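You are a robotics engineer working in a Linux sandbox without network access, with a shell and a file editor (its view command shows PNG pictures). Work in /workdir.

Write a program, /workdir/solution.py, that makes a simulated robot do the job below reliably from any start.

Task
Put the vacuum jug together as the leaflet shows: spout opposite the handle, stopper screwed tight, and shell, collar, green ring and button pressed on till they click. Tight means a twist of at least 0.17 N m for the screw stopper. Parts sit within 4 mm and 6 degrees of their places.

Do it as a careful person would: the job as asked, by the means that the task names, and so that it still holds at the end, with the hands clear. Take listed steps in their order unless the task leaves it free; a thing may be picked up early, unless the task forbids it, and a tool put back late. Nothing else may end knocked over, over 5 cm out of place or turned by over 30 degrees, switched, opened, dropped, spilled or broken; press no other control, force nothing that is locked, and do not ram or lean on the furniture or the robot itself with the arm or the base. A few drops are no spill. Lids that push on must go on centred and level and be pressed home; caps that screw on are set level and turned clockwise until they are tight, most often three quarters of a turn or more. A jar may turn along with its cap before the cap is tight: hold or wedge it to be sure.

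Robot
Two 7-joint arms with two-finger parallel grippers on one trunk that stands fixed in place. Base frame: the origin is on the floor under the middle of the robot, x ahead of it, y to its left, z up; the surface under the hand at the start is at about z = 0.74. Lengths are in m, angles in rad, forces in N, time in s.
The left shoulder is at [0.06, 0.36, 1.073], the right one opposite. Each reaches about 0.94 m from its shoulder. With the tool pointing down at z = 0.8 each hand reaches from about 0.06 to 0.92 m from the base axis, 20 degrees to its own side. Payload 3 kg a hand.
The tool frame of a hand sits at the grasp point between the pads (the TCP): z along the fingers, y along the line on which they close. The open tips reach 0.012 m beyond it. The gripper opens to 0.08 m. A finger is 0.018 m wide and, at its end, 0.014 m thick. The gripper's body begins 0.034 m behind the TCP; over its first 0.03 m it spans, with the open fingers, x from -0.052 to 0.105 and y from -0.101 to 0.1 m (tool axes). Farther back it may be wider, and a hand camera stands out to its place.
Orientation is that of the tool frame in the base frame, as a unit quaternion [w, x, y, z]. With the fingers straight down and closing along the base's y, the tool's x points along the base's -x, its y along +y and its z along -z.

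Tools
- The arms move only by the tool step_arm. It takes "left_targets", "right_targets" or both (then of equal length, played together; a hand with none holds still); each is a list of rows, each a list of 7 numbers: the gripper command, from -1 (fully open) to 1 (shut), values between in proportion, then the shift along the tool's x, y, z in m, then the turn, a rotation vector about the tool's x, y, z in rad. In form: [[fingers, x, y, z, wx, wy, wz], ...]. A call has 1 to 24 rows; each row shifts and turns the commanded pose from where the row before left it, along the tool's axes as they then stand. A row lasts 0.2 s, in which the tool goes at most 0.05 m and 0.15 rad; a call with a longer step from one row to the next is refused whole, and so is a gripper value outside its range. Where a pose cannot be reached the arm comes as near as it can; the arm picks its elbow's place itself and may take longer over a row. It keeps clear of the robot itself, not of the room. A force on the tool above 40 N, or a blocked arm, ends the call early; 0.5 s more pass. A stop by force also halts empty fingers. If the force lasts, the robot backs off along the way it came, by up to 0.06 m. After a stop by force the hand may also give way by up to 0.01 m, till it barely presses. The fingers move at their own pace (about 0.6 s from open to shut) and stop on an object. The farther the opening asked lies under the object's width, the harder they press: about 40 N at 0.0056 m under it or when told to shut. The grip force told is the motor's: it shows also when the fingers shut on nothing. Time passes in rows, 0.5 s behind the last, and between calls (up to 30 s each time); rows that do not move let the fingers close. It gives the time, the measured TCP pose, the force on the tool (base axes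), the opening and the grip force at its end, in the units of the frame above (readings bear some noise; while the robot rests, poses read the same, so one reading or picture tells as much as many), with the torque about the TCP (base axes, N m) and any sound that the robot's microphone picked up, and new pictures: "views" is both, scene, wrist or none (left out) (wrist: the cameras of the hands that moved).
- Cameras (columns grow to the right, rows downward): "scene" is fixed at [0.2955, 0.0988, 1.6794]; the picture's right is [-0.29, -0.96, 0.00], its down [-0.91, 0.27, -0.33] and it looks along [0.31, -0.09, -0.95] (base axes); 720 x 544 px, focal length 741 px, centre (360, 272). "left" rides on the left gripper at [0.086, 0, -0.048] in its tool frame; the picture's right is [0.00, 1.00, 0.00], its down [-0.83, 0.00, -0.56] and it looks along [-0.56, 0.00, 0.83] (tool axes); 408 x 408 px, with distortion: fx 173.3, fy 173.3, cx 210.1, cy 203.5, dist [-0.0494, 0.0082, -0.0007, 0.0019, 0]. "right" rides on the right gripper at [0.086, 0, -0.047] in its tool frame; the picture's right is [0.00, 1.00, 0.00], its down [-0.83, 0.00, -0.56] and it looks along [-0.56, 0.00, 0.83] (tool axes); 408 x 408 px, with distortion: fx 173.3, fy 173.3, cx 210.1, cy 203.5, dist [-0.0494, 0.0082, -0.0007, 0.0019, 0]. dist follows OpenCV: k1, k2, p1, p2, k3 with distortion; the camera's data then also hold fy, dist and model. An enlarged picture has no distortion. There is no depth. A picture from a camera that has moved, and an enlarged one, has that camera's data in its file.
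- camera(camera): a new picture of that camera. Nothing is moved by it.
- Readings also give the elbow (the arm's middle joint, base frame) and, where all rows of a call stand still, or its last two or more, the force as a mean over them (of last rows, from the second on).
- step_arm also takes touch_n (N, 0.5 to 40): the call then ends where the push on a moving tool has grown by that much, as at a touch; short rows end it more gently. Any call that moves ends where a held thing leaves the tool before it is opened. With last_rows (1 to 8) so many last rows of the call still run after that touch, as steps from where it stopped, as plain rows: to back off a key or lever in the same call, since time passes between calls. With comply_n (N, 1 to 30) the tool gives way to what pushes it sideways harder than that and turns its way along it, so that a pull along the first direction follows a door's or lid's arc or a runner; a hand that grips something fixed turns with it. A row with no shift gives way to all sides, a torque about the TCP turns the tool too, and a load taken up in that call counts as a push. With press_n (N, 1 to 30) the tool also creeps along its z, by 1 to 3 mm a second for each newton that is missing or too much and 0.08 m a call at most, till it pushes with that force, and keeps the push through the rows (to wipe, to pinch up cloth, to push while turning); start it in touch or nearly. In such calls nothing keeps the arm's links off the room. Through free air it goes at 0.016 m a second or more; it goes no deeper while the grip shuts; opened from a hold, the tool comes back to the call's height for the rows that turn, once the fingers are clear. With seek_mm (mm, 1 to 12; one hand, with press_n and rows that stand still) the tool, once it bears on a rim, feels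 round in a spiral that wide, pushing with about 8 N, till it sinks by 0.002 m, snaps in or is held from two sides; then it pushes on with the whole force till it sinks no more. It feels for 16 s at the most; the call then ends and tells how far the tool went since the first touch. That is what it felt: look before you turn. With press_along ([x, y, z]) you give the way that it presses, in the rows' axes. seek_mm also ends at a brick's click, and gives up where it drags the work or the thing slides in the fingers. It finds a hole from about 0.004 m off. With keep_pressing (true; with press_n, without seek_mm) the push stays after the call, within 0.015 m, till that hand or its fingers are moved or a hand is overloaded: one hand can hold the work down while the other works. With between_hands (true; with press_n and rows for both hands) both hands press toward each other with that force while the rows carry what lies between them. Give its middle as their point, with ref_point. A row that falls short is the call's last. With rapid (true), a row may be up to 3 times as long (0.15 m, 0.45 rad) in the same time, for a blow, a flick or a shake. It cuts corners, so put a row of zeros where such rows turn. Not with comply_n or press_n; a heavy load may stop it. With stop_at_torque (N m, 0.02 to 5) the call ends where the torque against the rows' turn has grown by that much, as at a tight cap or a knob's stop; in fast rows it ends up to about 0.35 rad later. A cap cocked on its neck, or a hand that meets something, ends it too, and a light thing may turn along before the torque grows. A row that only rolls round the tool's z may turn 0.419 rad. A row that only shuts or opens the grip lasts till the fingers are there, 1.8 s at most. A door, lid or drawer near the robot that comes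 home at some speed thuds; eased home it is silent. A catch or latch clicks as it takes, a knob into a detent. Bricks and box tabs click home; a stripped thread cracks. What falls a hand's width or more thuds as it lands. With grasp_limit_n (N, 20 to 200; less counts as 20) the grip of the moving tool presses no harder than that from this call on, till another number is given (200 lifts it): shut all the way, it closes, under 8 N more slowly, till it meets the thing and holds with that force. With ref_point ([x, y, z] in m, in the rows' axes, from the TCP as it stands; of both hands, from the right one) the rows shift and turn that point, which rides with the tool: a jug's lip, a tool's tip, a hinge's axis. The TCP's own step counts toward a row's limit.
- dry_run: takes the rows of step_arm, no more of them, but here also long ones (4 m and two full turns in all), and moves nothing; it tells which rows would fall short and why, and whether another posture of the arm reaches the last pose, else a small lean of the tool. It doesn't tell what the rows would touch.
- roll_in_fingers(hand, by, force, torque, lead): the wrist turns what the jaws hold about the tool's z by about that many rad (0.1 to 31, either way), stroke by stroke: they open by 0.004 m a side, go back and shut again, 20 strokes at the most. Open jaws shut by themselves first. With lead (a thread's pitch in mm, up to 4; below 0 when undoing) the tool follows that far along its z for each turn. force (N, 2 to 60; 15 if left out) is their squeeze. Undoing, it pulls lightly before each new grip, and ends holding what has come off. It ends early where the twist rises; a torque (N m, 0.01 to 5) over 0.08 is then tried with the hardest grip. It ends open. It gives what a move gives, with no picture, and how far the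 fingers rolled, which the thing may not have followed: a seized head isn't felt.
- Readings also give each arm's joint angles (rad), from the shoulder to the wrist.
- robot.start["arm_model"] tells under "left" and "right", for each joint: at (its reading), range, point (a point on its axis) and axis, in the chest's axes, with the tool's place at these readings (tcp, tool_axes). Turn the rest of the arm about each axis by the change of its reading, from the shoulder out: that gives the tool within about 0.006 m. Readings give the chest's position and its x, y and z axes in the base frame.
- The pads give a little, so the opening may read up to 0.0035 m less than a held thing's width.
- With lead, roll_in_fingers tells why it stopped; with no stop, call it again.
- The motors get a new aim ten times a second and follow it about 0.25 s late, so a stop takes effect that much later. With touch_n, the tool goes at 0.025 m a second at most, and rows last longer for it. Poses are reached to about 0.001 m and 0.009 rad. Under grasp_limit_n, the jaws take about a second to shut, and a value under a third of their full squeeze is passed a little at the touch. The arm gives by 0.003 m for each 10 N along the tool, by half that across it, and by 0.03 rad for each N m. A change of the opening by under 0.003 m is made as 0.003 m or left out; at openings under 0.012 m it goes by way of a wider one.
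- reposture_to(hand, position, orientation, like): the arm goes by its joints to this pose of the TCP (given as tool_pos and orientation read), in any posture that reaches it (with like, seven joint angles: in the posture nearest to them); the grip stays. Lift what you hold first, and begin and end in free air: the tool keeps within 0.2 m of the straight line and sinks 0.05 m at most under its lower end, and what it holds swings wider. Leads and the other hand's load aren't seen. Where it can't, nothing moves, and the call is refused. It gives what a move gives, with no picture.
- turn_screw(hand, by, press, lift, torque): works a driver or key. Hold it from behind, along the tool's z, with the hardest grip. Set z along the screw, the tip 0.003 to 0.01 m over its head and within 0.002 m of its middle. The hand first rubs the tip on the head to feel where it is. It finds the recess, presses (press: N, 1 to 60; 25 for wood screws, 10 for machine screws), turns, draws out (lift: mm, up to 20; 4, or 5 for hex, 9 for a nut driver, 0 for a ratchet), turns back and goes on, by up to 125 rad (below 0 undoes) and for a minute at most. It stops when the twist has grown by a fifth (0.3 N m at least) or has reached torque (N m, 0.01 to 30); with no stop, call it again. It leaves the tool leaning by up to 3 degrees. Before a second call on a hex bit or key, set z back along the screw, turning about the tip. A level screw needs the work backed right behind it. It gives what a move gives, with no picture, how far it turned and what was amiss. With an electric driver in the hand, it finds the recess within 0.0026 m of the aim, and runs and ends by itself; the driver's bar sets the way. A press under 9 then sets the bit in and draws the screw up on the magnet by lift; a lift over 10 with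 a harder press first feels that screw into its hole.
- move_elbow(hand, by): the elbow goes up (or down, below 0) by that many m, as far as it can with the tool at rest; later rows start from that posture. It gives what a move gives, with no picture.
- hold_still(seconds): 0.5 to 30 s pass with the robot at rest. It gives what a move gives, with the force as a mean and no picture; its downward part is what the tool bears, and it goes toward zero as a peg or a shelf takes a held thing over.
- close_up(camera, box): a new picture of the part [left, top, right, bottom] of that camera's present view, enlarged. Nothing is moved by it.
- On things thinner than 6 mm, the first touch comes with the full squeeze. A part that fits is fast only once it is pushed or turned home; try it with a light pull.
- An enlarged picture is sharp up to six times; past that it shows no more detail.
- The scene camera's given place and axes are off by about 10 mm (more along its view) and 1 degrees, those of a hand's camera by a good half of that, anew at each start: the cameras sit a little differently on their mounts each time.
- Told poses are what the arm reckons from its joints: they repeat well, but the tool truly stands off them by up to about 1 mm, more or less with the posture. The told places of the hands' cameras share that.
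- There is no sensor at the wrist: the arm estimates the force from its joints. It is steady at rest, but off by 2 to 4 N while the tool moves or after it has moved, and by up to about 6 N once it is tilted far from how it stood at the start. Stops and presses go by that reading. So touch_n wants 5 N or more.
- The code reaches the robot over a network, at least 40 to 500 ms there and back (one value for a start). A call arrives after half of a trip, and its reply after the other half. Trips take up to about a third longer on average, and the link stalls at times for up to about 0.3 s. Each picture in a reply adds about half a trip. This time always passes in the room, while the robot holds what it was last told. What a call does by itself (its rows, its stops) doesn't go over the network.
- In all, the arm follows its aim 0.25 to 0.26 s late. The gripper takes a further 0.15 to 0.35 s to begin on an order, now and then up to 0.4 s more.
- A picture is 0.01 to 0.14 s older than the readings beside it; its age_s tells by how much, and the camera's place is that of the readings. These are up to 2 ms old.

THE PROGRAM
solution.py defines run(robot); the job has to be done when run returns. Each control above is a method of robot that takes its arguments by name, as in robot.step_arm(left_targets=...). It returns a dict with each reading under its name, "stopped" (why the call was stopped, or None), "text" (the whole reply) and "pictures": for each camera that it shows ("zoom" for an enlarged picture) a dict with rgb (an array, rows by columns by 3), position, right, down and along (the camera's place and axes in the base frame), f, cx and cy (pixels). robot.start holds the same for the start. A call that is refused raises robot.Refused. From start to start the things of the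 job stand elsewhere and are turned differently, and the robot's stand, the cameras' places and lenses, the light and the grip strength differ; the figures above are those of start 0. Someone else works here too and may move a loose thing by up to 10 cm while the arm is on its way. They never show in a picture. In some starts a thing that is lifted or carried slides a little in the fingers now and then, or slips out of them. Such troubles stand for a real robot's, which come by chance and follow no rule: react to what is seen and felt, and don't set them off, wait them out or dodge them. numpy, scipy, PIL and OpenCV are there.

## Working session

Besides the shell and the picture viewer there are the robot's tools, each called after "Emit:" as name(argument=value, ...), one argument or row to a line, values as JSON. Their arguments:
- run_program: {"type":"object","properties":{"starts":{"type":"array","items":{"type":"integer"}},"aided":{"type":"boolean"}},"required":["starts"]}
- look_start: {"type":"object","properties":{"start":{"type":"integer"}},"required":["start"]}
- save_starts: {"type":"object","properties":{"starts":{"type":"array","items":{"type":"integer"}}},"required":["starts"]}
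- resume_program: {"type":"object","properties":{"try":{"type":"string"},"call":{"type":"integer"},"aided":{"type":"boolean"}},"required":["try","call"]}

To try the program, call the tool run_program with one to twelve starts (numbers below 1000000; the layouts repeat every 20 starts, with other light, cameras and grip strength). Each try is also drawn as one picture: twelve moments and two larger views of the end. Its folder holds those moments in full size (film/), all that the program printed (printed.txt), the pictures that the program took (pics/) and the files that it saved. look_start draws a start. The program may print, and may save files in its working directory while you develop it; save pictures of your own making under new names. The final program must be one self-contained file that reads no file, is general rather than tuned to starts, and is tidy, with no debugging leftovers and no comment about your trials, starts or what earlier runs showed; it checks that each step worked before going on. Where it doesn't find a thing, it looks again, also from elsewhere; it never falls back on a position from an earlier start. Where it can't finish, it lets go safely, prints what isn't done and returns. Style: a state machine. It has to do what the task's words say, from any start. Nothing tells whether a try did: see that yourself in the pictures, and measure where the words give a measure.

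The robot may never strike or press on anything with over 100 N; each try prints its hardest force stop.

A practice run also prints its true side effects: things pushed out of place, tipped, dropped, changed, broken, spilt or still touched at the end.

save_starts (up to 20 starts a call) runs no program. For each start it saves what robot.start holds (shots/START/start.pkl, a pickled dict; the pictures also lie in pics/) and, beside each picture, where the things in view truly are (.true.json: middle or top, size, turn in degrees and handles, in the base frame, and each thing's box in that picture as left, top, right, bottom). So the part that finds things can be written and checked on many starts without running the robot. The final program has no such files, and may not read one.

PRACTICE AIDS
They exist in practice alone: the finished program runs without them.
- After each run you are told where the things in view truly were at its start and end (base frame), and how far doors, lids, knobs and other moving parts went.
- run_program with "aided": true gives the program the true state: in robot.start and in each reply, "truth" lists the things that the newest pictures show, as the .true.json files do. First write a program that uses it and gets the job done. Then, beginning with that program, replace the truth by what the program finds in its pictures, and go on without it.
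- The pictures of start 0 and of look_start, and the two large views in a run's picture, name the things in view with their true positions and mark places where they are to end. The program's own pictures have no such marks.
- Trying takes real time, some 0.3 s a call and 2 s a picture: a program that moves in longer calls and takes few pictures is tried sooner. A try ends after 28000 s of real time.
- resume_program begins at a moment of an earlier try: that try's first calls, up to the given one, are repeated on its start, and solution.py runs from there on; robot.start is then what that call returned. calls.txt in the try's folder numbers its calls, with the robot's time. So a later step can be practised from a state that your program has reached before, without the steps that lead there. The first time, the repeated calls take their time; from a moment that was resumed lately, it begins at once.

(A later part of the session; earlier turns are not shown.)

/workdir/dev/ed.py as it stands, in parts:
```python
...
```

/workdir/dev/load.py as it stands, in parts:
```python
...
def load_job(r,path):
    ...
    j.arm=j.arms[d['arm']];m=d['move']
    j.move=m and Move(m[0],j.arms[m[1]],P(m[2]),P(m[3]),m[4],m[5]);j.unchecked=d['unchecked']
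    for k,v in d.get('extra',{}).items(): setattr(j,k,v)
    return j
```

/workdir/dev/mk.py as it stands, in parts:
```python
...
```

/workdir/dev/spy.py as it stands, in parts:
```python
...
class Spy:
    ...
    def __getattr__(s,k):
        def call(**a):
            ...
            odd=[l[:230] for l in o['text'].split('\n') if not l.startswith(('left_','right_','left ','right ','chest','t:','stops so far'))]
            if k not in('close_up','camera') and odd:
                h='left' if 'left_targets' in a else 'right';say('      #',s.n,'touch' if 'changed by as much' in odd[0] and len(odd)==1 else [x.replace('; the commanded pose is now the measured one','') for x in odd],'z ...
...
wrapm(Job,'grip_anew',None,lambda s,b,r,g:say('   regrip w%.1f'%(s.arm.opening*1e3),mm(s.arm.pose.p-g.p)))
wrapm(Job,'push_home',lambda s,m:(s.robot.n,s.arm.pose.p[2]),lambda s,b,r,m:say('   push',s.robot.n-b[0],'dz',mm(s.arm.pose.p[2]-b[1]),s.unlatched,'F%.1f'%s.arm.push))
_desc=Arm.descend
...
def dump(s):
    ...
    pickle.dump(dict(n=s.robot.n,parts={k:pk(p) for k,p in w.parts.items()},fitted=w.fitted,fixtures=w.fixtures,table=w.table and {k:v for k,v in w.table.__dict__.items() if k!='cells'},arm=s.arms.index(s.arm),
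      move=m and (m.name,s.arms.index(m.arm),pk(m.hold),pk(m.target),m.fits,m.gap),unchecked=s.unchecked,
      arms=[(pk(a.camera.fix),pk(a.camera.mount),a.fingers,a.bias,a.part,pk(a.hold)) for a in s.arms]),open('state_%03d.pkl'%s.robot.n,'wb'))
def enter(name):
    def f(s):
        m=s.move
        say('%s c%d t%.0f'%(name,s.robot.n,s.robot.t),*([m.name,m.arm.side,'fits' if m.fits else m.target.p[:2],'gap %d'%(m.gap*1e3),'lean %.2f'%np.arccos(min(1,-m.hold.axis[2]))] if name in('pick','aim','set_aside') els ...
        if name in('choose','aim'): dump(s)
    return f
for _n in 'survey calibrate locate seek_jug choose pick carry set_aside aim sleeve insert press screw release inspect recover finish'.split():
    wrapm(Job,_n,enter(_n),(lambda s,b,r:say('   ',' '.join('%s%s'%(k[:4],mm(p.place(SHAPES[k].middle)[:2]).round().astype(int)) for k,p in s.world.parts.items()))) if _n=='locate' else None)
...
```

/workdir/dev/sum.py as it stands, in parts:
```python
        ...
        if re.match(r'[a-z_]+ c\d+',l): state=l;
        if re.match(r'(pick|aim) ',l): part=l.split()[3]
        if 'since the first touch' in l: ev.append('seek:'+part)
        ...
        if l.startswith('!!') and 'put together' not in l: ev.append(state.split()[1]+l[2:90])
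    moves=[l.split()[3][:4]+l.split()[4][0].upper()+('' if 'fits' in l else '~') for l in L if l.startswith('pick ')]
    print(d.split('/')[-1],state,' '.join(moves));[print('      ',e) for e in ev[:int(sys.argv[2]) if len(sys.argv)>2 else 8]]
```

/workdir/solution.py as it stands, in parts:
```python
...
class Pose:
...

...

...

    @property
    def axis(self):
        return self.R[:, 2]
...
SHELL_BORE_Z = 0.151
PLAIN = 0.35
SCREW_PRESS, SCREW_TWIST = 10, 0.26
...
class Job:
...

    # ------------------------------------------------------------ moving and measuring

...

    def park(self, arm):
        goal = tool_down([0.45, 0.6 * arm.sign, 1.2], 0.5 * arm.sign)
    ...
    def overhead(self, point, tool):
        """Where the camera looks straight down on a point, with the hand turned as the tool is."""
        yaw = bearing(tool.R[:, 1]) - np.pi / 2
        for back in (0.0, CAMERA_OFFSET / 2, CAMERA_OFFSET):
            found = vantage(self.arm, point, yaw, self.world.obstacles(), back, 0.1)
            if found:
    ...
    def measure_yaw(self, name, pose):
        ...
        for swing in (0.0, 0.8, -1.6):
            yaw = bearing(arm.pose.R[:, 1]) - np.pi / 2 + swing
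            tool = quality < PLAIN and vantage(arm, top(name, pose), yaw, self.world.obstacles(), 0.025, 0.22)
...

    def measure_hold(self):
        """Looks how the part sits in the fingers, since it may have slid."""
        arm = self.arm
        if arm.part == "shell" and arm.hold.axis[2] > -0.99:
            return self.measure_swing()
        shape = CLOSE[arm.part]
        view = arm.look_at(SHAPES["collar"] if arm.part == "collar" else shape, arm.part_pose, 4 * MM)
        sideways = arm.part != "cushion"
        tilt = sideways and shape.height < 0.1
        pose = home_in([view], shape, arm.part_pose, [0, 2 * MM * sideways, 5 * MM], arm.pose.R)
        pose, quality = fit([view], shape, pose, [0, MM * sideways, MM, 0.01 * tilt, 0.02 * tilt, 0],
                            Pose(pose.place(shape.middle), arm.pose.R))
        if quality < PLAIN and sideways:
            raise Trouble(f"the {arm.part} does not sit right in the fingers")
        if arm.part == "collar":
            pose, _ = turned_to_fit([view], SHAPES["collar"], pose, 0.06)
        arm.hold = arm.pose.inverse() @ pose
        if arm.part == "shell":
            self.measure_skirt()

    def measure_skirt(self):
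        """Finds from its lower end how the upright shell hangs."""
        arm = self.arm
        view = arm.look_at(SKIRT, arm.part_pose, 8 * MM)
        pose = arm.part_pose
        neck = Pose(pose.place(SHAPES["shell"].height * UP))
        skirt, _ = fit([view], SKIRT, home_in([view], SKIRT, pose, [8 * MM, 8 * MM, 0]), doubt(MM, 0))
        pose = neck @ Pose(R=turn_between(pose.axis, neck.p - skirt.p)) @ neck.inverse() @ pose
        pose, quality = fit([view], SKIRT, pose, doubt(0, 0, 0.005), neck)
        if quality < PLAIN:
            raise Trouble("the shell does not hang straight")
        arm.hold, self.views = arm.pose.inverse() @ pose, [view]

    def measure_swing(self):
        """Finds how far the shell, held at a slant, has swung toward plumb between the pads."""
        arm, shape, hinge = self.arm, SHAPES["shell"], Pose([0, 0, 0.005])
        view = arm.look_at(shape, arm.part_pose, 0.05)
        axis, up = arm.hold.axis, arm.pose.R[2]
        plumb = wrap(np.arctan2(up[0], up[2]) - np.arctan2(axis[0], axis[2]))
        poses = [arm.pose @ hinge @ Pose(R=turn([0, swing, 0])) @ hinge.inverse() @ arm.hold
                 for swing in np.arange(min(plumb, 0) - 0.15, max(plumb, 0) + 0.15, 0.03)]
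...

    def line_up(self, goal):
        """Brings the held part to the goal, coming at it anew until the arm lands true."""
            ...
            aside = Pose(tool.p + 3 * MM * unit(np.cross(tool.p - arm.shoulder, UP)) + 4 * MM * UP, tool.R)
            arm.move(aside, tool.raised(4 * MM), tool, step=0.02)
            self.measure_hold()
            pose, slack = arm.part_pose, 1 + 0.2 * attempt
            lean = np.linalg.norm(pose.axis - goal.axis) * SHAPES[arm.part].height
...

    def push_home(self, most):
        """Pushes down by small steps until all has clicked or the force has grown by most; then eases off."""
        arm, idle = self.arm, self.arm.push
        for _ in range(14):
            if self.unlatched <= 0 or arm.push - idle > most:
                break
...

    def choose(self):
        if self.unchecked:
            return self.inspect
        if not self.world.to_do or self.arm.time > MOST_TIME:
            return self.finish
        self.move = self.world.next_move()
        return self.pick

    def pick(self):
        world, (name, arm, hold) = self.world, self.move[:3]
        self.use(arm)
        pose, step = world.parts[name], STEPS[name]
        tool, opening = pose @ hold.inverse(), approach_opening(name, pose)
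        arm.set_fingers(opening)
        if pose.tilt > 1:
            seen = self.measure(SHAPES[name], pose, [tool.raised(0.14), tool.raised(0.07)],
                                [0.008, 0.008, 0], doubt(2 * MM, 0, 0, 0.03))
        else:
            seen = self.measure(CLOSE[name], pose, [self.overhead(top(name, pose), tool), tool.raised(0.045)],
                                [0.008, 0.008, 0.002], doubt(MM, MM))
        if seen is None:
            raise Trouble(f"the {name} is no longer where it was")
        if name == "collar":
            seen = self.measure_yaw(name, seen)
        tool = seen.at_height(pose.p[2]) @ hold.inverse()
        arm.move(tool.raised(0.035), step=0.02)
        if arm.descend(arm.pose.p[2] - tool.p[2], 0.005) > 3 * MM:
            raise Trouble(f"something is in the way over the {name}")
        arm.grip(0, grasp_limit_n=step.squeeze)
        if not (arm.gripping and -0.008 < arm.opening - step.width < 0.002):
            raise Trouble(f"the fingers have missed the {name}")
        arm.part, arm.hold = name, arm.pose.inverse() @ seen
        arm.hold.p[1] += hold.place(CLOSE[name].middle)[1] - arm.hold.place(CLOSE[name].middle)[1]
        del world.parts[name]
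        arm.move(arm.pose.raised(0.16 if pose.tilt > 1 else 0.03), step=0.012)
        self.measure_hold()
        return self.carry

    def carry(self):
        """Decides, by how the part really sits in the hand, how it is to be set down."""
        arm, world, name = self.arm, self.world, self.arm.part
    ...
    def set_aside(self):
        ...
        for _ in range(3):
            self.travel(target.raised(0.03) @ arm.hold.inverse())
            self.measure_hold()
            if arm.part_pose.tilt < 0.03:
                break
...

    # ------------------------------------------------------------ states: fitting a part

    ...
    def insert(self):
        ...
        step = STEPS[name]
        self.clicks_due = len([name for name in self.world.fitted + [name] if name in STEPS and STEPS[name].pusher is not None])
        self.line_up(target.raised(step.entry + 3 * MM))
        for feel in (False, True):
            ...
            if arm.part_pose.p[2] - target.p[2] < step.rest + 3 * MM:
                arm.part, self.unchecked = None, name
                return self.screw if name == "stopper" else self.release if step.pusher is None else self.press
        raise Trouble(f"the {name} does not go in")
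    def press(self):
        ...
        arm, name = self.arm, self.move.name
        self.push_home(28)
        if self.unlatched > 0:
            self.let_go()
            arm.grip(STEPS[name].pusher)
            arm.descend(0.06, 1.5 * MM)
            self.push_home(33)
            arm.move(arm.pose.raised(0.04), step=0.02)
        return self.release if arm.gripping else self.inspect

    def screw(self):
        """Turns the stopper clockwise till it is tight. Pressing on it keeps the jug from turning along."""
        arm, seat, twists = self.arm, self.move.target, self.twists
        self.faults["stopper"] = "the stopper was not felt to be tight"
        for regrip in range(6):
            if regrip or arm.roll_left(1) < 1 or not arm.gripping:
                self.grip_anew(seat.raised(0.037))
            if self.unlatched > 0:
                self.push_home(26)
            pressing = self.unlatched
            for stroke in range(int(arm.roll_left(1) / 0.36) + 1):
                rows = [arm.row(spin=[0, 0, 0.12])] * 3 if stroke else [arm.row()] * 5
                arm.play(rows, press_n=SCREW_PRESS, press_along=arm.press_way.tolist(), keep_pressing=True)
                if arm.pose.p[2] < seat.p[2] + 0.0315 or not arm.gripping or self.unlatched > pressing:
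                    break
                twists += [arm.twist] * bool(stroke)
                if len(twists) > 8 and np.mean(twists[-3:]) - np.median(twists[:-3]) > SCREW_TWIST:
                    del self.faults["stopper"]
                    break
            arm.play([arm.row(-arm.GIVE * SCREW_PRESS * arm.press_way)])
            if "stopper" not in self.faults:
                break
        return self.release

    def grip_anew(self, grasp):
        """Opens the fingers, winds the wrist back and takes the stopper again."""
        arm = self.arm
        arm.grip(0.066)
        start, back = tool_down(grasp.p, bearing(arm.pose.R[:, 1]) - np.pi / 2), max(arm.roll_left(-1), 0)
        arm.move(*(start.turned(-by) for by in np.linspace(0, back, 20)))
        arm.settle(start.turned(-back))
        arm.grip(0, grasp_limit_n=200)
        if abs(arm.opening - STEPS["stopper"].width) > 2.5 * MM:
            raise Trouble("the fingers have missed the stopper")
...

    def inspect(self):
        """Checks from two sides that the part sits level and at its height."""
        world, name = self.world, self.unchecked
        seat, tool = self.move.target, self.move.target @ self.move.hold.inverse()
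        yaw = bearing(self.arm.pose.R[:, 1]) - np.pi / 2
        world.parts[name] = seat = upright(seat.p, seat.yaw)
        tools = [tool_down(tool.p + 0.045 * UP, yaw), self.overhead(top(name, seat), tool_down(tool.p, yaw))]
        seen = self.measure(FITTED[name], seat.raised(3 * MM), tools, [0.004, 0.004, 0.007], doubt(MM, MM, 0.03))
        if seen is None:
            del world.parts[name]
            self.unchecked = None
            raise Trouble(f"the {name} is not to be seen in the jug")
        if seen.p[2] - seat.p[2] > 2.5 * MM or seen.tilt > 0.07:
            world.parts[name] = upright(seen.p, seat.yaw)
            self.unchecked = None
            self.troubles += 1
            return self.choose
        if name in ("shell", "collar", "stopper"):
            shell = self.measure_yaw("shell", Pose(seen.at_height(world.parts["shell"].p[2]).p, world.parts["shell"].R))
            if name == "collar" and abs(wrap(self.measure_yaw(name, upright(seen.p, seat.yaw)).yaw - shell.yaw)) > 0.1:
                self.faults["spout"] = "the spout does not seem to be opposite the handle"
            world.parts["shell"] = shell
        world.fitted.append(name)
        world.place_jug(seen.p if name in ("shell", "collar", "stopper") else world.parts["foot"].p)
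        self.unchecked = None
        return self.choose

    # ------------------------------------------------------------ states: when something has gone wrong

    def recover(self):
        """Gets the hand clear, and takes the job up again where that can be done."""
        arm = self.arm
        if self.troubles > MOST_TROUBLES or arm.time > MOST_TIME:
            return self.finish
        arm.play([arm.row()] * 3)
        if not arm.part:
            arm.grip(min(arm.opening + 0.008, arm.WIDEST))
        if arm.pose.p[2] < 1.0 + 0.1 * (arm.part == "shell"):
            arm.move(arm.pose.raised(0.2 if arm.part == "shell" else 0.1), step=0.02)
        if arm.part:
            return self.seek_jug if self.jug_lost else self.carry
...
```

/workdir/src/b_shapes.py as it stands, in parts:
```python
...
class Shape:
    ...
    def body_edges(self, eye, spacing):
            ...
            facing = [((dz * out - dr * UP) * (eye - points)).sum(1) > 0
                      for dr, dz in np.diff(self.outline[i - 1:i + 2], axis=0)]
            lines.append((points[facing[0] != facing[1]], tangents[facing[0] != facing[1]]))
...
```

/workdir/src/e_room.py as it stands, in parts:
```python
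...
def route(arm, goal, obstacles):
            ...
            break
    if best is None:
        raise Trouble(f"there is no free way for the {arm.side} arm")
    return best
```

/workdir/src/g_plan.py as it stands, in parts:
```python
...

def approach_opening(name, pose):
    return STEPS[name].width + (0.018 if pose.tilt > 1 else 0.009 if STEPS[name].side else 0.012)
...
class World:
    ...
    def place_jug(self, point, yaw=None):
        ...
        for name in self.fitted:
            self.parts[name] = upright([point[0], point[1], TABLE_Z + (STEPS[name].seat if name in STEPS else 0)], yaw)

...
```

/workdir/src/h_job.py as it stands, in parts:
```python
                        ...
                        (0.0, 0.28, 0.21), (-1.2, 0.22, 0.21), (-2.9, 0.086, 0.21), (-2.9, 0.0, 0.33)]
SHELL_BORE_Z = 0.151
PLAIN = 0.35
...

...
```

```bash
cd /workdir; cat > /tmp/e.py <<'E'
import sys;sys.path.insert(0,'dev')
from ed import *
between(H,"PLAIN = 0.35","    # ------------------------------------------------------------ moving and measuring",'''FAINT, PLAIN, CLEAR = 0.22, 0.35, 0.45
LIGHT_PRESS = 7
MOST_TROUBLES, MOST_TIME = 14, 1450


class Job:
    """The state machine. A state is a method that returns the next state.

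    survey -> calibrate -> locate -> choose -> approach -> drag -> survey
                                                        -> pick -> carry
    carry -> set_aside -> choose
          -> aim -> (sleeve) -> insert -> (press or screw) -> release -> inspect -> choose
    Trouble in any state leads to recover, and the last state is finish.
    """

    def __init__(self, robot):
        self.robot = robot
        self.arms = [Arm(robot, "left"), Arm(robot, "right")]
        self.arm = self.arms[0]
        self.world = World(self.arms)
        self.views = []
        self.move = None
        self.unchecked = None
        self.jug_lost = False
        self.troubles = 0
        self.setbacks = 0
        self.clicks_due = 0
        self.twists = []
        self.doubts = []

    def run(self):
        state = self.survey
        while state:
            try:
                state = state()
            except (Trouble, self.robot.Refused) as trouble:
                print(f"{state.__name__}: {trouble}")
                self.troubles += 1
                state = self.recover if state != self.finish else None
        if self.heard("pop"):
            self.doubts.append("a joint was heard to come open")
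        for name in self.world.to_do:
            print(f"Not done: the {name} is not fitted.")
        for reason in self.doubts:
            print(f"Not sure: {reason}.")
        if not self.world.to_do and not self.doubts:
            print("The jug is put together.")

    def heard(self, sound):
        return sum(arm.heard[sound] for arm in self.arms)

    @property
    def clicked(self):
        return self.heard("snap") >= self.clicks_due

    @property
    def spent(self):
        return self.troubles > MOST_TROUBLES or self.arm.time > MOST_TIME

''')
sub(H,'''    def park(self, arm):''','''    def rehearse(self, tool):
        """Whether the arm can come down to this pose; if not, the pose is barred from later plans."""
        if self.arm.can_follow([*route(self.arm, tool.raised(0.1), self.world.obstacles()), tool]):
            return True
        self.arm.barred.append(tool)
        return False

    def park(self, arm):''')
sub(H,"        yaw = bearing(tool.R[:, 1]) - np.pi / 2\n        for back","        for back")
sub(H,"vantage(self.arm, point, yaw, self.world.obstacles(), back, 0.1)","vantage(self.arm, point, facing(tool), self.world.obstacles(), back, 0.1)")
sub(H,"bearing(arm.pose.R[:, 1]) - np.pi / 2","facing(arm.pose)",0)
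open(A,'a').write('''

def facing(tool):
    return bearing(tool.R[:, 1]) - np.pi / 2
''')
sub(H,'''            yaw = facing(arm.pose) + swing
            tool = quality < PLAIN and vantage(arm, top(name, pose), yaw, self.world.obstacles(), 0.025, 0.22)
''','''            yaw = facing(arm.pose) + swing
            tool = quality < CLEAR and vantage(arm, top(name, pose), yaw, self.world.obstacles(), 0.025, 0.22)
''')
between(H,"    def measure_hold(self):","    def line_up(",'''    def measure_hold(self):
        """Looks how the part sits in the fingers, since it may have slid. Tells whether that could be seen."""
        arm = self.arm
        if arm.part == "shell" and arm.hold.axis[2] > -0.99:
            return self.measure_swing()
        shape = CLOSE[arm.part]
        view = arm.look_at(SHAPES["collar"] if arm.part == "collar" else shape, arm.part_pose, 4 * MM)
        sideways = arm.part != "cushion"
        tilt = sideways and shape.height < 0.1
        pose = home_in([view], shape, arm.part_pose, [0, 2 * MM * sideways, 5 * MM], arm.pose.R)
        pose, quality = fit([view], shape, pose, [0, MM * sideways, MM, 0.01 * tilt, 0.02 * tilt, 0],
                            Pose(pose.place(shape.middle), arm.pose.R))
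        if quality < FAINT and sideways:
            return False
        if arm.part == "collar":
            turned, quality = turned_to_fit([view], SHAPES["collar"], pose, 0.1)
            pose = turned if quality >= CLEAR else pose
        arm.hold = arm.pose.inverse() @ pose
        return arm.part != "shell" or self.measure_skirt()

    def measure_skirt(self):
        """Finds from its lower end how the upright shell hangs."""
        arm = self.arm
        view = arm.look_at(SKIRT, arm.part_pose, 8 * MM)
        pose = arm.part_pose
        neck = Pose(top("shell", pose))
        skirt, _ = fit([view], SKIRT, home_in([view], SKIRT, pose, [8 * MM, 8 * MM, 0]), doubt(MM, 0))
        pose = neck @ Pose(R=turn_between(pose.axis, neck.p - skirt.p)) @ neck.inverse() @ pose
        pose, quality = fit([view], SKIRT, pose, doubt(0, 0, 0.005), neck)
        if quality >= PLAIN:
            arm.hold, self.views = arm.pose.inverse() @ pose, [view]
        return quality >= PLAIN

    def measure_swing(self):
        """Finds how far the shell, held at a slant, has swung toward plumb between the pads."""
        arm, shape, hinge = self.arm, SHAPES["shell"], Pose([0, 0, 0.005])
        view = arm.look_at(shape, arm.part_pose, 0.05)
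        axis, up = arm.hold.axis, arm.pose.R[2]
        plumb = wrap(np.arctan2(up[0], up[2]) - np.arctan2(axis[0], axis[2]))
        poses = [arm.pose @ hinge @ Pose(R=turn([0, swing, 0])) @ hinge.inverse() @ arm.hold
                 for swing in np.arange(min(plumb, 0) - 0.15, max(plumb, 0) + 0.15, 0.03)]
        pose, _ = best_match([view], shape, poses, grid(MM, [4 * MM, 2 * MM, 4 * MM]) @ arm.pose.R.T, MM, 8)
        pose, quality = fit([view], shape, pose, [2 * MM, MM, 2 * MM, 0.03, 0.03, 0.02], arm.pose)
        if quality >= PLAIN:
            arm.hold = arm.pose.inverse() @ pose
        return quality >= PLAIN

    def check_hold(self):
        if not self.measure_hold():
            raise Trouble(f"the {self.arm.part} does not sit right in the fingers")

''')
sub(H,'''step=0.02)
            self.measure_hold()
            pose, slack''','''step=0.02)
            self.check_hold()
            pose, slack''')
between(H,"    @property\n    def unlatched","    def push_home","")
sub(H,"if self.unlatched <= 0 or arm.push","if self.clicked or arm.push")
sub(H,"until all has clicked or","until it clicks or")
between(H,"    def choose(self):","    # ------------------------------------------------------------ states: fitting a part",'''    def choose(self):
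        if self.unchecked:
            return self.inspect
        if not self.world.to_do or self.spent:
            return self.finish
        self.move, self.setbacks = self.world.next_move(), 0
        return self.approach

    def approach(self):
        """Looks at the part from close by, and brings the open fingers over it."""
        world, (kind, name, arm, hold) = self.world, self.move[:4]
        self.use(arm)
        pose = world.parts[name]
        tool = pose @ hold.inverse()
        if not self.rehearse(tool):
            return self.choose
        arm.set_fingers(pins(name, pose)[1] if kind == DRAG else approach_opening(name, pose))
        if pose.tilt > 1:
            seen = self.measure(SHAPES[name], pose, [tool.raised(0.14), tool.raised(0.07)],
                                [0.008, 0.008, 0], doubt(2 * MM, 0, 0, 0.03))
        else:
            seen = self.measure(CLOSE[name], pose, [self.overhead(top(name, pose), tool), tool.raised(0.045)],
                                [0.008, 0.008, 0.002], doubt(MM, MM))
        if seen is None:
            raise Trouble(f"the {name} is no longer where it was")
        if name == "collar":
            seen = self.measure_yaw(name, seen)
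        world.parts[name] = seen
        tool = seen.at_height(pose.p[2]) @ hold.inverse()
        if arm.pose.p[2] > tool.p[2] + 0.08:
            self.travel(tool.raised(0.045))
        arm.move(tool.raised(0.035), step=0.02)
        if arm.descend(arm.pose.p[2] - tool.p[2], 0.005) > (8 * MM if kind == DRAG else 3 * MM):
            arm.barred.append(tool)
            raise Trouble(f"something is in the way over the {name}")
        return self.drag if kind == DRAG else self.pick

    def drag(self):
        """Pins the part with the fingertips and slides it. It may lag behind, so it is looked for anew."""
        arm, move = self.arm, self.move
        arm.descend(0.006, 1.5 * MM)
        goal = (move.target @ move.hold.inverse()).at_height(arm.pose.p[2])
        rows = [arm.row()] * 3 + arm.rows(arm.sweep(arm.pose, goal), 0.008)
        arm.play(rows[:arm.MOST_ROWS], press_n=LIGHT_PRESS, press_along=(-UP @ arm.pose.R).tolist())
        self.world.parts[move.name] = move.target
        arm.move(arm.pose.raised(0.07), step=0.02)
        return self.survey

    def pick(self):
        arm, name, hold = self.arm, self.move.name, self.move.hold
        step, middle = STEPS[name], CLOSE[name].middle
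        arm.grip(0, grasp_limit_n=step.squeeze)
        if not (arm.gripping and -0.008 < arm.opening - step.width < 0.002):
            raise Trouble(f"the fingers have missed the {name}")
        pose = self.world.parts.pop(name)
        arm.part, arm.hold = name, arm.pose.inverse() @ pose
        arm.hold.p[1] += hold.place(middle)[1] - arm.hold.place(middle)[1]
        arm.move(arm.pose.raised(0.16 if pose.tilt > 1 else 0.03), step=0.012)
        self.check_hold()
        return self.carry

    def carry(self):
        """Decides, by how the part really sits in the hand, where and how it is to be set down."""
        arm, world, name = self.arm, self.world, self.arm.part
        if self.move.kind == FIT:
            first_choices = [(FIT, world.seats(name), 0.0)]
        else:
            first_choices = [(ASIDE, targets, gap) for target in [self.move.target] if target
                             for targets, gap in (([target], SAFE), (any_way_round(target.p), TIGHT))]
        others = ((ASIDE, any_way_round(spot), TIGHT) for spot in world.spots(name))
        for kind, targets, least_gap in itertools.chain(first_choices, others):
            move = world.placing(kind, name, arm, arm.hold, targets, ROOMY)
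            if move.gap > least_gap:
                if not self.rehearse(move.target @ arm.hold.inverse()):
                    return self.carry
                self.move = move
                return self.aim if kind == FIT else self.set_aside
        raise Trouble(f"there is no place for the {name}")

    def set_aside(self):
        arm, name, target = self.arm, self.move.name, self.move.target
        for _ in range(3):
            self.travel(target.raised(0.03) @ arm.hold.inverse())
            if self.measure_hold() and arm.part_pose.tilt < 0.03:
                break
        arm.move(target.raised(0.012) @ arm.hold.inverse(), step=0.01)
        arm.descend(arm.part_pose.p[2] - TABLE_Z + 3 * MM, 1.5 * MM)
        pose = arm.part_pose
        if pose.p[2] > TABLE_Z + 8 * MM:
            self.world.fixtures = np.vstack([self.world.fixtures, pose.p])
            self.move = self.move._replace(target=None)
            raise Trouble(f"something is in the way under the {name}")
        self.world.parts[name] = upright(pose.p, pose.yaw).at_height(TABLE_Z)
        self.let_go()
        return self.choose

''')
sub(H,'''@ arm.hold.inverse())
        self.measure_hold()
        arm.move(target.raised(0.175)''','''@ arm.hold.inverse())
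        self.check_hold()
        arm.move(target.raised(0.175)''')
sub(H,'''        self.measure_hold()
        self.views[0].hide''','''        self.check_hold()
        self.views[0].hide''')
between(H,"        self.clicks_due = len(","        self.line_up(",'''        clicks = sum(STEPS[part].pusher is not None for part in self.world.fitted[1:])
        self.clicks_due, self.twists = max(clicks, self.heard("snap")) + 1, []
''')
sub(H,"arm.part, self.unchecked = None, name\n","arm.part, self.unchecked, self.setbacks = None, name, 0\n")
between(H,"        self.push_home(28)","    def grip_anew",'''        self.push_home(28)
        if self.clicked:
            return self.release
        self.let_go()
        arm.grip(STEPS[name].pusher)
        arm.descend(0.06, 1.5 * MM)
        self.push_home(33)
        if not self.clicked:
            self.doubts.append(f"the {name} was not heard to click")
        arm.move(arm.pose.raised(0.04), step=0.02)
        return self.inspect

    def screw(self):
        """Turns the stopper clockwise till the twist rises.

        The hand presses the jug to the table, so that it turns along only at well over the twist asked for.
        """
        arm, twists = self.arm, self.twists
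        grasp = self.world.seats("stopper")[0].raised(0.037)
        first, last = len(twists), len(twists) + (13 if twists else 45)
        for regrip in range(7):
            if regrip or arm.roll_left(1) < 1 or not arm.gripping:
                self.grip_anew(grasp)
            pressing = dict(press_n=LIGHT_PRESS, press_along=arm.press_way.tolist(), keep_pressing=True)
            arm.play([arm.row()] * 5, **pressing)
            done = False
            while not done and arm.gripping and arm.roll_left(1) > 0.3 and arm.pose.p[2] > grasp.p[2] - 5.5 * MM:
                pressing["press_along"] = arm.press_way.tolist()
                arm.play([arm.row(spin=[0, 0, 0.12])] * 3, **pressing)
                twists.append(arm.twist)
                done = len(twists) >= last or self.twist_rise(1) > 0.55 or (len(twists) >= first + 3 and self.twist_rise(3) > 0.2)
            arm.play([arm.row(-arm.GIVE * LIGHT_PRESS * arm.press_way)])
            if done:
                break
        return self.release

    def twist_rise(self, strokes):
        """By how much the twist of the last strokes lies over that of the free turns."""
        return np.mean(self.twists[-strokes:]) - np.median(self.twists[:-3]) if len(self.twists) > 8 else 0.0

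''')
sub(H,'''        arm.grip(0.066)
        start, back = tool_down(grasp.p, facing(arm.pose)), max(arm.roll_left(-1), 0)
''','''        arm.grip(0.066)
        start = tool_down(grasp.p, facing(arm.pose))
        if apart(arm.pose.p, grasp.p) > 0.005:
            self.travel(start.raised(0.04))
        back = max(arm.roll_left(-1), 0)
''')
s=open(H).read();i=s.index("    def inspect(self):")
open(H,'w').write(s[:i]+'''    def inspect(self):
        """Checks from two sides that the part sits level and at its height."""
        world, (_, name, arm, hold, target, _) = self.world, self.move
        self.use(arm)
        seat = world.parts[name] = upright(world.seats(name)[0].p, target.yaw)
        tool = seat.turned(0.4 * self.setbacks) @ hold.inverse()
        tool = tool_down(tool.p, facing(arm.pose if name == "stopper" and not self.setbacks else tool))
        seen = self.measure(FITTED[name], seat.raised(3 * MM), [tool.raised(0.045), self.overhead(top(name, seat), tool)],
                            [0.004, 0.004, 0.007], doubt(MM, MM, 0.03))
        if seen is None:
            self.jug_lost, self.setbacks = True, self.setbacks + 1
            self.unchecked = name if self.setbacks < 2 else None
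            raise Trouble(f"the {name} is not to be seen in the jug")
        home = seen.p[2] - seat.p[2] < 2.5 * MM and seen.tilt < 0.07
        if not home and name != "stopper":
            world.parts[name], self.unchecked = upright(seen.p, seat.yaw), None
            self.troubles += 1
            return self.choose
        if name in ("shell", "seal", "collar", "stopper"):
            before = world.parts["shell"]
            shell = world.parts["shell"] = self.measure_yaw("shell", Pose(seen.at_height(before.p[2]).p, before.R))
            world.place_jug(seen.p, shell.yaw)
            if name == "collar" and abs(wrap(self.measure_yaw(name, upright(seen.p, seat.yaw)).yaw - shell.yaw)) > 0.1:
                self.doubts.append("the spout does not seem to be opposite the handle")
            if name == "stopper" and not (home and (abs(wrap(shell.yaw - before.yaw)) > 0.25 or self.twist_rise(1) > 0.55)):
                self.troubles += 1
                return self.finish if self.spent or len(self.twists) > 80 else self.screw
        world.fitted.append(name)
        world.place_jug(world.parts["foot"].p)
        self.unchecked = None
        return self.choose

    # ------------------------------------------------------------ states: trouble and the end

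    def recover(self):
        """Gets the hand clear and takes the job up again. A part that keeps giving trouble is set down first."""
        arm = self.arm
        if self.troubles > MOST_TROUBLES + 3:
            return self.finish
        arm.play([arm.row()] * 3)
        if not arm.part:
            arm.grip(min(arm.opening + 0.008, arm.WIDEST))
        if arm.pose.p[2] < 1.0 + 0.1 * (arm.part == "shell"):
            arm.move(arm.pose.raised(0.2 if arm.part == "shell" else 0.1), step=0.02)
        if arm.part:
            self.setbacks += 1
            if self.move.kind == FIT and (self.setbacks > 2 or self.spent):
                self.move = self.move._replace(kind=ASIDE, target=None)
            return self.seek_jug if self.jug_lost and not self.spent else self.carry
        if self.spent:
            return self.finish
        return self.inspect if self.unchecked and not self.jug_lost else self.survey

    def finish(self):
        """Takes both hands clear. What is still held is lowered till it rests."""
        arm = self.arm
        if arm.part:
            arm.descend(arm.part_pose.p[2] - TABLE_Z + 3 * MM, 3 * MM)
            self.let_go()
        for arm in sorted(self.arms, key=lambda arm: arm is not self.arm):
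            self.park(arm)


def run(robot):
    Job(robot).run()
''')
# spy
sub(S,"s.unlatched,","s.clicked,")
sub(S,"move=m and (m.name,s.arms.index(m.arm),pk(m.hold),pk(m.target),m.fits,m.gap),unchecked=s.unchecked,","move=m and (m.name,s.arms.index(m.arm),pk(m.hold),m.target and pk(m.target),m.kind,m.gap),unchecked=s.unchecked,extra=dict(troubles=s.troubles,twists=s.twists,clicks_due=s.clicks_due),heard=[a.heard for a in s.arms],")
sub(S,"'fits' if m.fits else m.target.p[:2]","'fits' if m.kind==FIT else m.kind+str(m.target.p[:2])")
sub(S,"if name in('pick','aim','set_aside')","if name in('approach','aim','set_aside')")
sub(S,"choose pick carry","choose approach drag carry")
sub(S,"if k not in('close_up','camera') and odd:","if k=='dry_run':\n                if 'every row is in reach' not in o['text']: say('      # DRY',s.n,o['text'][:400])\n            elif k not in('close_up','camera') and odd:")
sub('dev/load.py',"Move(m[0],j.arms[m[1]],P(m[2]),P(m[3]),m[4],m[5])","Move({True:FIT,False:ASIDE}.get(m[4],m[4]),m[0],j.arms[m[1]],P(m[2]),m[3] and P(m[3]),m[5])")
sub('dev/load.py',"    return j","    for a,h in zip(j.arms,d.get('heard',[])): a.heard=h\n    return j")
sub('dev/sum.py',"(pick|aim) ","(approach|aim) ");sub('dev/sum.py',"startswith('pick ')","startswith('approach ')");sub('dev/sum.py',"'pop|","'DRY|pop|")
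sub('dev/sum.py',"('' if 'fits' in l else '~')","('' if 'fits' in l else '@' if 'drag' in l else '~')")
E
python3 /tmp/e.py; python3 dev/mk.py h dev/spy.py; python3 -m pyflakes solution.py 2>&1 | head; python3 -c "import solution"; grep -n "facing" src/*.py | head -20
```

```text
python3.13: No module named pyflakes
src/a_base.py:115:    """Tool pose with the fingers down and the hand camera facing along yaw."""
src/a_base.py:120:def facing(tool):
src/b_shapes.py:78:            facing = [((dz * out - dr * UP) * (eye - points)).sum(1) > 0
src/b_shapes.py:80:            lines.append((points[facing[0] != facing[1]], tangents[facing[0] != facing[1]]))
src/h_job.py:93:            found = vantage(self.arm, point, facing(tool), self.world.obstacles(), back, 0.1)
src/h_job.py:115:            yaw = facing(arm.pose) + swing
src/h_job.py:491:        start = tool_down(grasp.p, facing(arm.pose))
src/h_job.py:511:        tool = tool_down(tool.p, facing(arm.pose if name == "stopper" and not self.setbacks else tool))
```

```bash
cd /workdir; cat > /tmp/e.py <<'E'
import sys;sys.path.insert(0,'dev')
from ed import *
sub(B,"facing = [((dz","front = [((dz");sub(B,"                      for dr, dz in","                     for dr, dz in")
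sub(B,"lines.append((points[facing[0] != facing[1]], tangents[facing[0] != facing[1]]))","lines.append((points[front[0] != front[1]], tangents[front[0] != front[1]]))")
sub(Ee,'''    if best is None:
        raise''','''    if best is None:
        arm.barred.append(goal)
        raise''')
between(H,"    def rehearse(","    def park(",'''    def rehearse(self, tool):
        """Makes sure that the arm can come down to this pose; if not, the pose is barred from later plans."""
        if not self.arm.can_follow([*route(self.arm, tool.raised(0.1), self.world.obstacles()), tool]):
            self.arm.barred.append(tool)
            raise Trouble(f"the {self.arm.side} arm does not reach as it was planned")

''')
sub(H,'''        if not self.rehearse(tool):
            return self.choose
''','''        self.rehearse(tool)
''')
sub(H,'''                if not self.rehearse(move.target @ arm.hold.inverse()):
                    return self.carry
''','''                self.rehearse(move.target @ arm.hold.inverse())
''')
sub(H,'''        arm.descend(0.006, 1.5 * MM)
''','')
sub(H,"rows = [arm.row()] * 3 + arm.rows(arm.sweep","rows = [arm.row()] * 5 + arm.rows(arm.sweep")
sub(H,"arm.play(rows[:arm.MOST_ROWS], press_n","arm.play(rows, press_n")
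between(H,"        name = [name for name in (\"foot\", \"liner\"","    def locate(",'''        outermost = [name for name in JUG_BODIES if name in world.fitted][-1]
        for name in [self.unchecked] * (self.unchecked in JUG_BODIES) + [outermost]:
            area = world.parts["foot"].p[:2] + [[-0.15], [0.15]]
            pose = find_part(self.views, name, taken, area, base=seat_height(name))
            if pose:
                world.place_jug(pose.p, pose.yaw)
                self.jug_lost = False
                return
        raise Trouble("the jug is not to be seen")

''')
sub(H,"SHELL_BORE_Z = 0.151\n",'JUG_BODIES = ("foot", "liner", "shell")\nSHELL_BORE_Z = 0.151\n')
sub(G,"TABLE_Z + (STEPS[name].seat if name in STEPS else 0)]","TABLE_Z + seat_height(name)]")
sub(G,"def approach_opening(",'''def seat_height(name):
    return STEPS[name].seat if name in STEPS else 0.0


def approach_opening(''')
E
python3 /tmp/e.py; python3 dev/mk.py h dev/spy.py; python3 -c "import solution"
```

```text
(no output)
```

Emit:
run_program(
  starts=[83,96,92,93],
)

```text
start 83: the program ran to its end; ended at 764 s after 452 calls; force stops 0; side effects: none; picture: runs/045_start83/film.png
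truly, at the start (base frame, m): jug foot middle [0.455, 0.156, 0.757], turned -115.0 degrees; liner cushion middle [0.491, 0.006, 0.748], turned -145.0 degrees; mirrored flask liner middle [0.592, 0.299, 0.822], turned -88.0 degrees; neck seal middle [0.611, -0.066, 0.747], turned -136.0 degrees; tea leaf basket middle [0.434, -0.219, 0.781], turned 3.0 degrees; steel jug shell middle [0.361, 0.377, 0.781], turned -129.0 degrees; spout collar middle [0.271, -0.076, 0.763], turned -78.0 degrees; screw stopper middle [0.374, 0.005, 0.762], turned 119.0 degrees; marker ring middle [0.378, -0.08, 0.745], turned -55.0 degrees; pouring button middle [0.273, 0.114, 0.751], turned 122.0 degrees; oval serving board middle [0.568, -0.41, 0.832], turned -90.0 degrees; oval serving board middle [0.626, -0.41, 0.832], turned -90.0 degrees; jug leaflet middle [0.813, 0.021, 0.873], turned -89.0 degrees; oval serving board middle [0.684, -0.41, 0.832], turned -90.0 degrees; board holder middle [0.654, -0.41, 0.777], turned -90.0 degrees; oval serving board middle [0.742, -0.41, 0.832], turned -90.0 degrees
truly, at the end (base frame, m): jug foot middle [0.454, 0.158, 0.757], turned -137.0 degrees; liner cushion middle [0.454, 0.157, 0.753], turned -167.0 degrees; mirrored flask liner middle [0.455, 0.158, 0.843], turned -130.0 degrees; neck seal middle [0.455, 0.159, 0.926], turned -139.0 degrees; tea leaf basket middle [0.455, 0.159, 0.924], turned 22.0 degrees; steel jug shell middle [0.467, 0.179, 0.84], turned -122.0 degrees; spout collar middle [0.449, 0.149, 0.934], turned -121.0 degrees; screw stopper middle [0.454, 0.158, 0.96], turned 117.0 degrees; marker ring middle [0.454, 0.158, 0.98], turned -35.0 degrees; pouring button middle [0.454, 0.158, 0.984], turned 122.0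 degrees; oval serving board middle [0.568, -0.41, 0.832], turned -90.0 degrees
The jug is put together.
calls 452 t 764

start 96: the program ran to its end; ended at 902 s after 546 calls; force stops 0; side effects: none; picture: runs/045_start96/film.png
truly, at the start (base frame, m): jug foot middle [0.557, 0.07, 0.757], turned -167.0 degrees; liner cushion middle [0.33, 0.073, 0.748], turned -135.0 degrees; mirrored flask liner middle [0.607, 0.232, 0.822], turned 16.0 degrees; neck seal middle [0.434, 0.086, 0.747], turned 150.0 degrees; tea leaf basket middle [0.395, -0.234, 0.781], turned 26.0 degrees; steel jug shell middle [0.44, 0.312, 0.781], turned -83.0 degrees; spout collar middle [0.617, -0.23, 0.763], turned -152.0 degrees; screw stopper middle [0.596, -0.076, 0.762], turned 88.0 degrees; marker ring middle [0.484, -0.053, 0.745], turned 30.0 degrees; pouring button middle [0.469, -0.129, 0.751], turned 23.0 degrees; oval serving board middle [0.618, -0.46, 0.832], turned -90.0 degrees; oval serving board middle [0.676, -0.46, 0.832], turned -90.0 degrees; oval serving board middle [0.734, -0.46, 0.832], turned -90.0 degrees; board holder middle [0.704, -0.46, 0.777], turned -90.0 degrees; oval serving board middle [0.792, -0.46, 0.832], turned -90.0 degrees; jug leaflet middle [0.836, -0.021, 0.873], turned -102.0 degrees
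truly, at the end (base frame, m): jug foot middle [0.556, 0.071, 0.757], turned 150.0 degrees; mirrored flask liner middle [0.556, 0.072, 0.843], turned -46.0 degrees; neck seal middle [0.556, 0.072, 0.926], turned 88.0 degrees; tea leaf basket middle [0.556, 0.072, 0.924], turned 2.0 degrees; steel jug shell middle [0.58, 0.079, 0.84], turned -162.0 degrees; spout collar middle [0.547, 0.068, 0.934], turned -163.0 degrees; screw stopper middle [0.557, 0.071, 0.96], turned 26.0 degrees; marker ring middle [0.557, 0.071, 0.98], turned 31.0 degrees; pouring button middle [0.557, 0.071, 0.984], turned 22.0 degrees; oval serving board middle [0.618, -0.46, 0.832], turned -90.0 degrees
approach: the left arm does not reach as it was planned
approach: the left arm does not reach as it was planned
approach: the shell is no longer where it was
The jug is put together.
calls 546 t 902

start 92: the program ran to its end; ended at 861 s after 535 calls; force stops 0; side effects: none; picture: runs/045_start92/film.png
truly, at the start (base frame, m): jug foot middle [0.445, 0.048, 0.757], turned -91.0 degrees; liner cushion middle [0.545, -0.303, 0.748], turned 147.0 degrees; mirrored flask liner middle [0.611, 0.184, 0.822], turned 29.0 degrees; neck seal middle [0.604, 0.047, 0.747], turned -108.0 degrees; tea leaf basket middle [0.456, -0.181, 0.781], turned 12.0 degrees; steel jug shell middle [0.433, 0.2, 0.824], turned -31.0 degrees; spout collar middle [0.442, -0.101, 0.763], turned -171.0 degrees; screw stopper middle [0.269, 0.04, 0.762], turned 6.0 degrees; marker ring middle [0.27, -0.077, 0.745], turned -14.0 degrees; pouring button middle [0.325, -0.222, 0.751], turned 64.0 degrees; jug leaflet middle [0.794, 0.037, 0.873], turned -91.0 degrees; oval serving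 board middle [0.626, -0.51, 0.832], turned -90.0 degrees; oval serving board middle [0.568, -0.51, 0.832], turned -90.0 degrees; oval serving board middle [0.684, -0.51, 0.832], turned -90.0 degrees; oval serving board middle [0.742, -0.51, 0.832], turned -90.0 degrees; board holder middle [0.654, -0.51, 0.777], turned -90.0 degrees
truly, at the end (base frame, m): jug foot middle [0.448, 0.048, 0.757], turned -112.0 degrees; liner cushion middle [0.447, 0.047, 0.753], turned -153.0 degrees; mirrored flask liner middle [0.448, 0.047, 0.843], turned -12.0 degrees; neck seal middle [0.448, 0.047, 0.926], turned 172.0 degrees; tea leaf basket middle [0.449, 0.047, 0.924], turned 12.0 degrees; steel jug shell middle [0.467, 0.063, 0.84], turned -141.0 degrees; spout collar middle [0.44, 0.041, 0.934], turned -140.0 degrees; screw stopper middle [0.448, 0.048, 0.96], turned 5.0 degrees; marker ring middle [0.448, 0.048, 0.98], turned -8.0 degrees; pouring button middle [0.448, 0.048, 0.984], turned 87.0 degrees; oval serving board middle [0.568, -0.51, 0.832], turned -90.0 degrees; oval serving board middle [0.626, -0.51, 0.832], turned -90.0 degrees; oval serving board middle [0.684, -0.51, 0.832], turned -90.0 degrees
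set_aside: the collar has left the fingers
The jug is put together.
calls 535 t 860

start 93: the program ran to its end; ended at 767 s after 529 calls; force stops 0; side effects: none; picture: runs/045_start93/film.png
truly, at the start (base frame, m): jug foot middle [0.541, -0.097, 0.757], turned -11.0 degrees; liner cushion middle [0.589, -0.223, 0.748], turned -177.0 degrees; mirrored flask liner middle [0.664, 0.144, 0.822], turned -57.0 degrees; neck seal middle [0.537, 0.08, 0.747], turned -172.0 degrees; tea leaf basket middle [0.456, -0.281, 0.781], turned 107.0 degrees; steel jug shell middle [0.437, 0.277, 0.781], turned 26.0 degrees; spout collar middle [0.386, 0.023, 0.763], turned 177.0 degrees; screw stopper middle [0.426, -0.127, 0.762], turned 59.0 degrees; marker ring middle [0.653, -0.123, 0.745], turned -76.0 degrees; pouring button middle [0.732, -0.02, 0.751], turned -122.0 degrees; oval serving board middle [0.668, -0.46, 0.832], turned -90.0 degrees; oval serving board middle [0.726, -0.46, 0.832], turned -90.0 degrees; oval serving board middle [0.784, -0.46, 0.832], turned -90.0 degrees; board holder middle [0.754, -0.46, 0.777], turned -90.0 degrees; oval serving board middle [0.842, -0.46, 0.832], turned -90.0 degrees; jug leaflet middle [0.919, 0.016, 0.873], turned -78.0 degrees
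truly, at the end (base frame, m): jug foot middle [0.495, -0.048, 0.757], turned -33.0 degrees; liner cushion middle [0.495, -0.048, 0.753], turned -55.0 degrees; mirrored flask liner middle [0.495, -0.048, 0.843], turned -99.0 degrees; neck seal middle [0.495, -0.049, 0.926], turned -153.0 degrees; tea leaf basket middle [0.494, -0.048, 0.924], turned 104.0 degrees; steel jug shell middle [0.508, -0.069, 0.84], turned 121.0 degrees; spout collar middle [0.49, -0.04, 0.934], turned 121.0 degrees; screw stopper middle [0.495, -0.048, 0.96], turned 38.0 degrees; marker ring middle [0.495, -0.048, 0.98], turned -176.0 degrees; pouring button middle [0.495, -0.048, 0.984], turned -21.0 degrees; oval serving board middle [0.668, -0.46, 0.832], turned -90.0 degrees
aim: the jug is no longer where it was
The jug is put together.
calls 529 t 767
```

```bash
cd /workdir; python3 dev/sum.py 045; grep -n -B3 -A3 "DRY" runs/045_start96/log.txt | cut -c1-420; grep -n -B12 -A6 "has left" runs/045_start92/log.txt | cut -c1-260; grep -A6 "^screw" runs/045_start83/log.txt | cut -c1-600
```

```text
045_start83 finish c450 t757 shelR@ cushL lineL shelL~ shelL sealR collR baskR stopL ringR buttR
045_start92 finish c534 t855 cushL~ sealL~ collR~ collR~ cushR lineL shelL sealR collR baskR stopL ringR buttL
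       c107 set_aside: the collar has left the fingers
       seek:shell
045_start93 finish c528 t761 ringR~ buttR~ cushR stopR~ lineL shelL~ shelL sealL collL baskR stopR ringR buttL
       c107 aim: the jug is no longer where it was
045_start96 finish c545 t897 collR@ cushL lineL shelL~ shelL~ shelR~ shelL shelL sealL collR baskR stopR ringR buttR
       approach:DRY 154 left hand would fall short: row 20, 21 (row 20: joint 2, 4 at its end (1 is at the shoulder); short by
       c153 approach: the left arm does not reach as it was planned
       approach:DRY 176 left hand would fall short: row 11, 12 (row 11: joint 2, 4 at its end (1 is at the shoulder); short by
       c174 approach: the left arm does not reach as it was planned
       c214 approach: the shell is no longer where it was
55-   measure liner [-0.8  0.3 -2.5] z21.5 tilt 0.001 q 0.85 0.85 0.86 0.84 0.89 v61
56-choose c153 t286
57-approach c153 t286 shell left aside[0.38 0.25] gap 30 lean 1.02
58:      # DRY 154 left hand would fall short: row 20, 21 (row 20: joint 2, 4 at its end (1 is at the shoulder); short by 0.181 m and 0.0 rad; another posture of the arm reaches the last pose)
59-!! approach: the left arm does not reach as it was planned
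60-recover c154 t286
61-survey c157 t291
--
63-    foot[559  69] cush[559  69] line[559  69] seal[434  85] ring[484 -54] butt[ 470 -130] shel[443 289] coll[ 625 -159] stop[596 -77] bask[ 395 -234]
64-choose c174 t318
65-approach c174 t318 shell left aside[0.38 0.25] gap 30 lean 1.02
66:      # DRY 176 left hand would fall short: row 11, 12 (row 11: joint 2, 4 at its end (1 is at the shoulder); short by 0.193 m and 0.0 rad; another posture of the arm reaches the last pose)
67-!! approach: the left arm does not reach as it was planned
68-recover c176 t346
69-survey c178 t349
26-      # 89 touch z18.3 F0.5 w11.5
27-      # 90 touch z18.3 F0.3 w11.5
28-   descend 14.8 short 3.5 F0.3
29-choose c92 t185
30-approach c92 t185 collar right aside[ 0.42 -0.33] gap 13 lean 0.20
31-   measure collar [ 1.   0.6 -1.1] z-1.1 tilt 0.000 q 0.66 0.66 0.68 0.66 0.71 v35
32-   yaw collar -171.1 d-3.1 q 0.89 v36
33-   descend 35.0 short 0.1 F-0.3
34-   hold [-0.   0.3 -0.1] [-1.1  2.6 -2.7] w58.6 q 0.71 0.80 v37
35-carry c106 t210
36-set_aside c107 t210 collar right aside[ 0.42 -0.33] gap 26 lean 0.21
37-      # 108 ['stopped in row 4 (right hand): the held thing left the tool'] z154.6 F-0.2 w7.4
38:!! set_aside: the collar has left the fingers
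39-recover c108 t212
40-survey c111 t217
41-locate c129 t249
42-    foot[444  48] seal[585 -89] ring[271 -78] butt[ 326 -222] cush[ 583 -229] shel[384 227] line[616 187] coll[ 449 -104] stop[270  39] bask[ 457 -182]
43-choose c129 t249
44-approach c129 t249 collar right aside[ 0.42 -0.33] gap 7 lean 0.20
screw c324 t571
 0.05/237.4/6 -0.04/237.2/7 -0.01/237.0/8 0.04/236.8/8 -0.05/236.6/5 -0.05/236.5/3 -0.07/236.3/5 -0.08/236.1/8 -0.01/235.9/7   regrip w50.6 [ 0.5 -0.3  0. ]
 -0.01/235.0/8 -0.11/234.8/7 -0.01/234.6/7 0.02/234.4/7 0.04/234.1/7 0.07/233.9/7 -0.02/233.7/6 -0.03/233.6/7 -0.01/233.4/8 -0.08/233.2/8 -0.02/233.1/7 -0.14/233.1/4 -0.03/233.0/9 -0.02/232.9/6 -0.03/232.7/3   regrip w51.2 [-0.2 -0.4  0. ]
 0.00/234.9/7 0.01/234.7/7 0.11/234.6/7 0.07/234.4/6 -0.11/234.2/7 0.06/234.0/7 -0.10/233.8/6 0.04/233.7/7 -0.01/233.5/5 -0.05/233.3/6 0.10/233.1/6 0.02/232.9/6 0.03/232.7/9 0.29/232.6/6 0.27/232.5/6release c374 t653
inspect c376 t656
   measure stopper [-0.4 -0.5 -2.2] z198.8 tilt 0.005 q 0.75 0.75 0.75 0.74 0.89 v114
   yaw shell -121.4 d-21.7 q 0.50 0.94 v117
```

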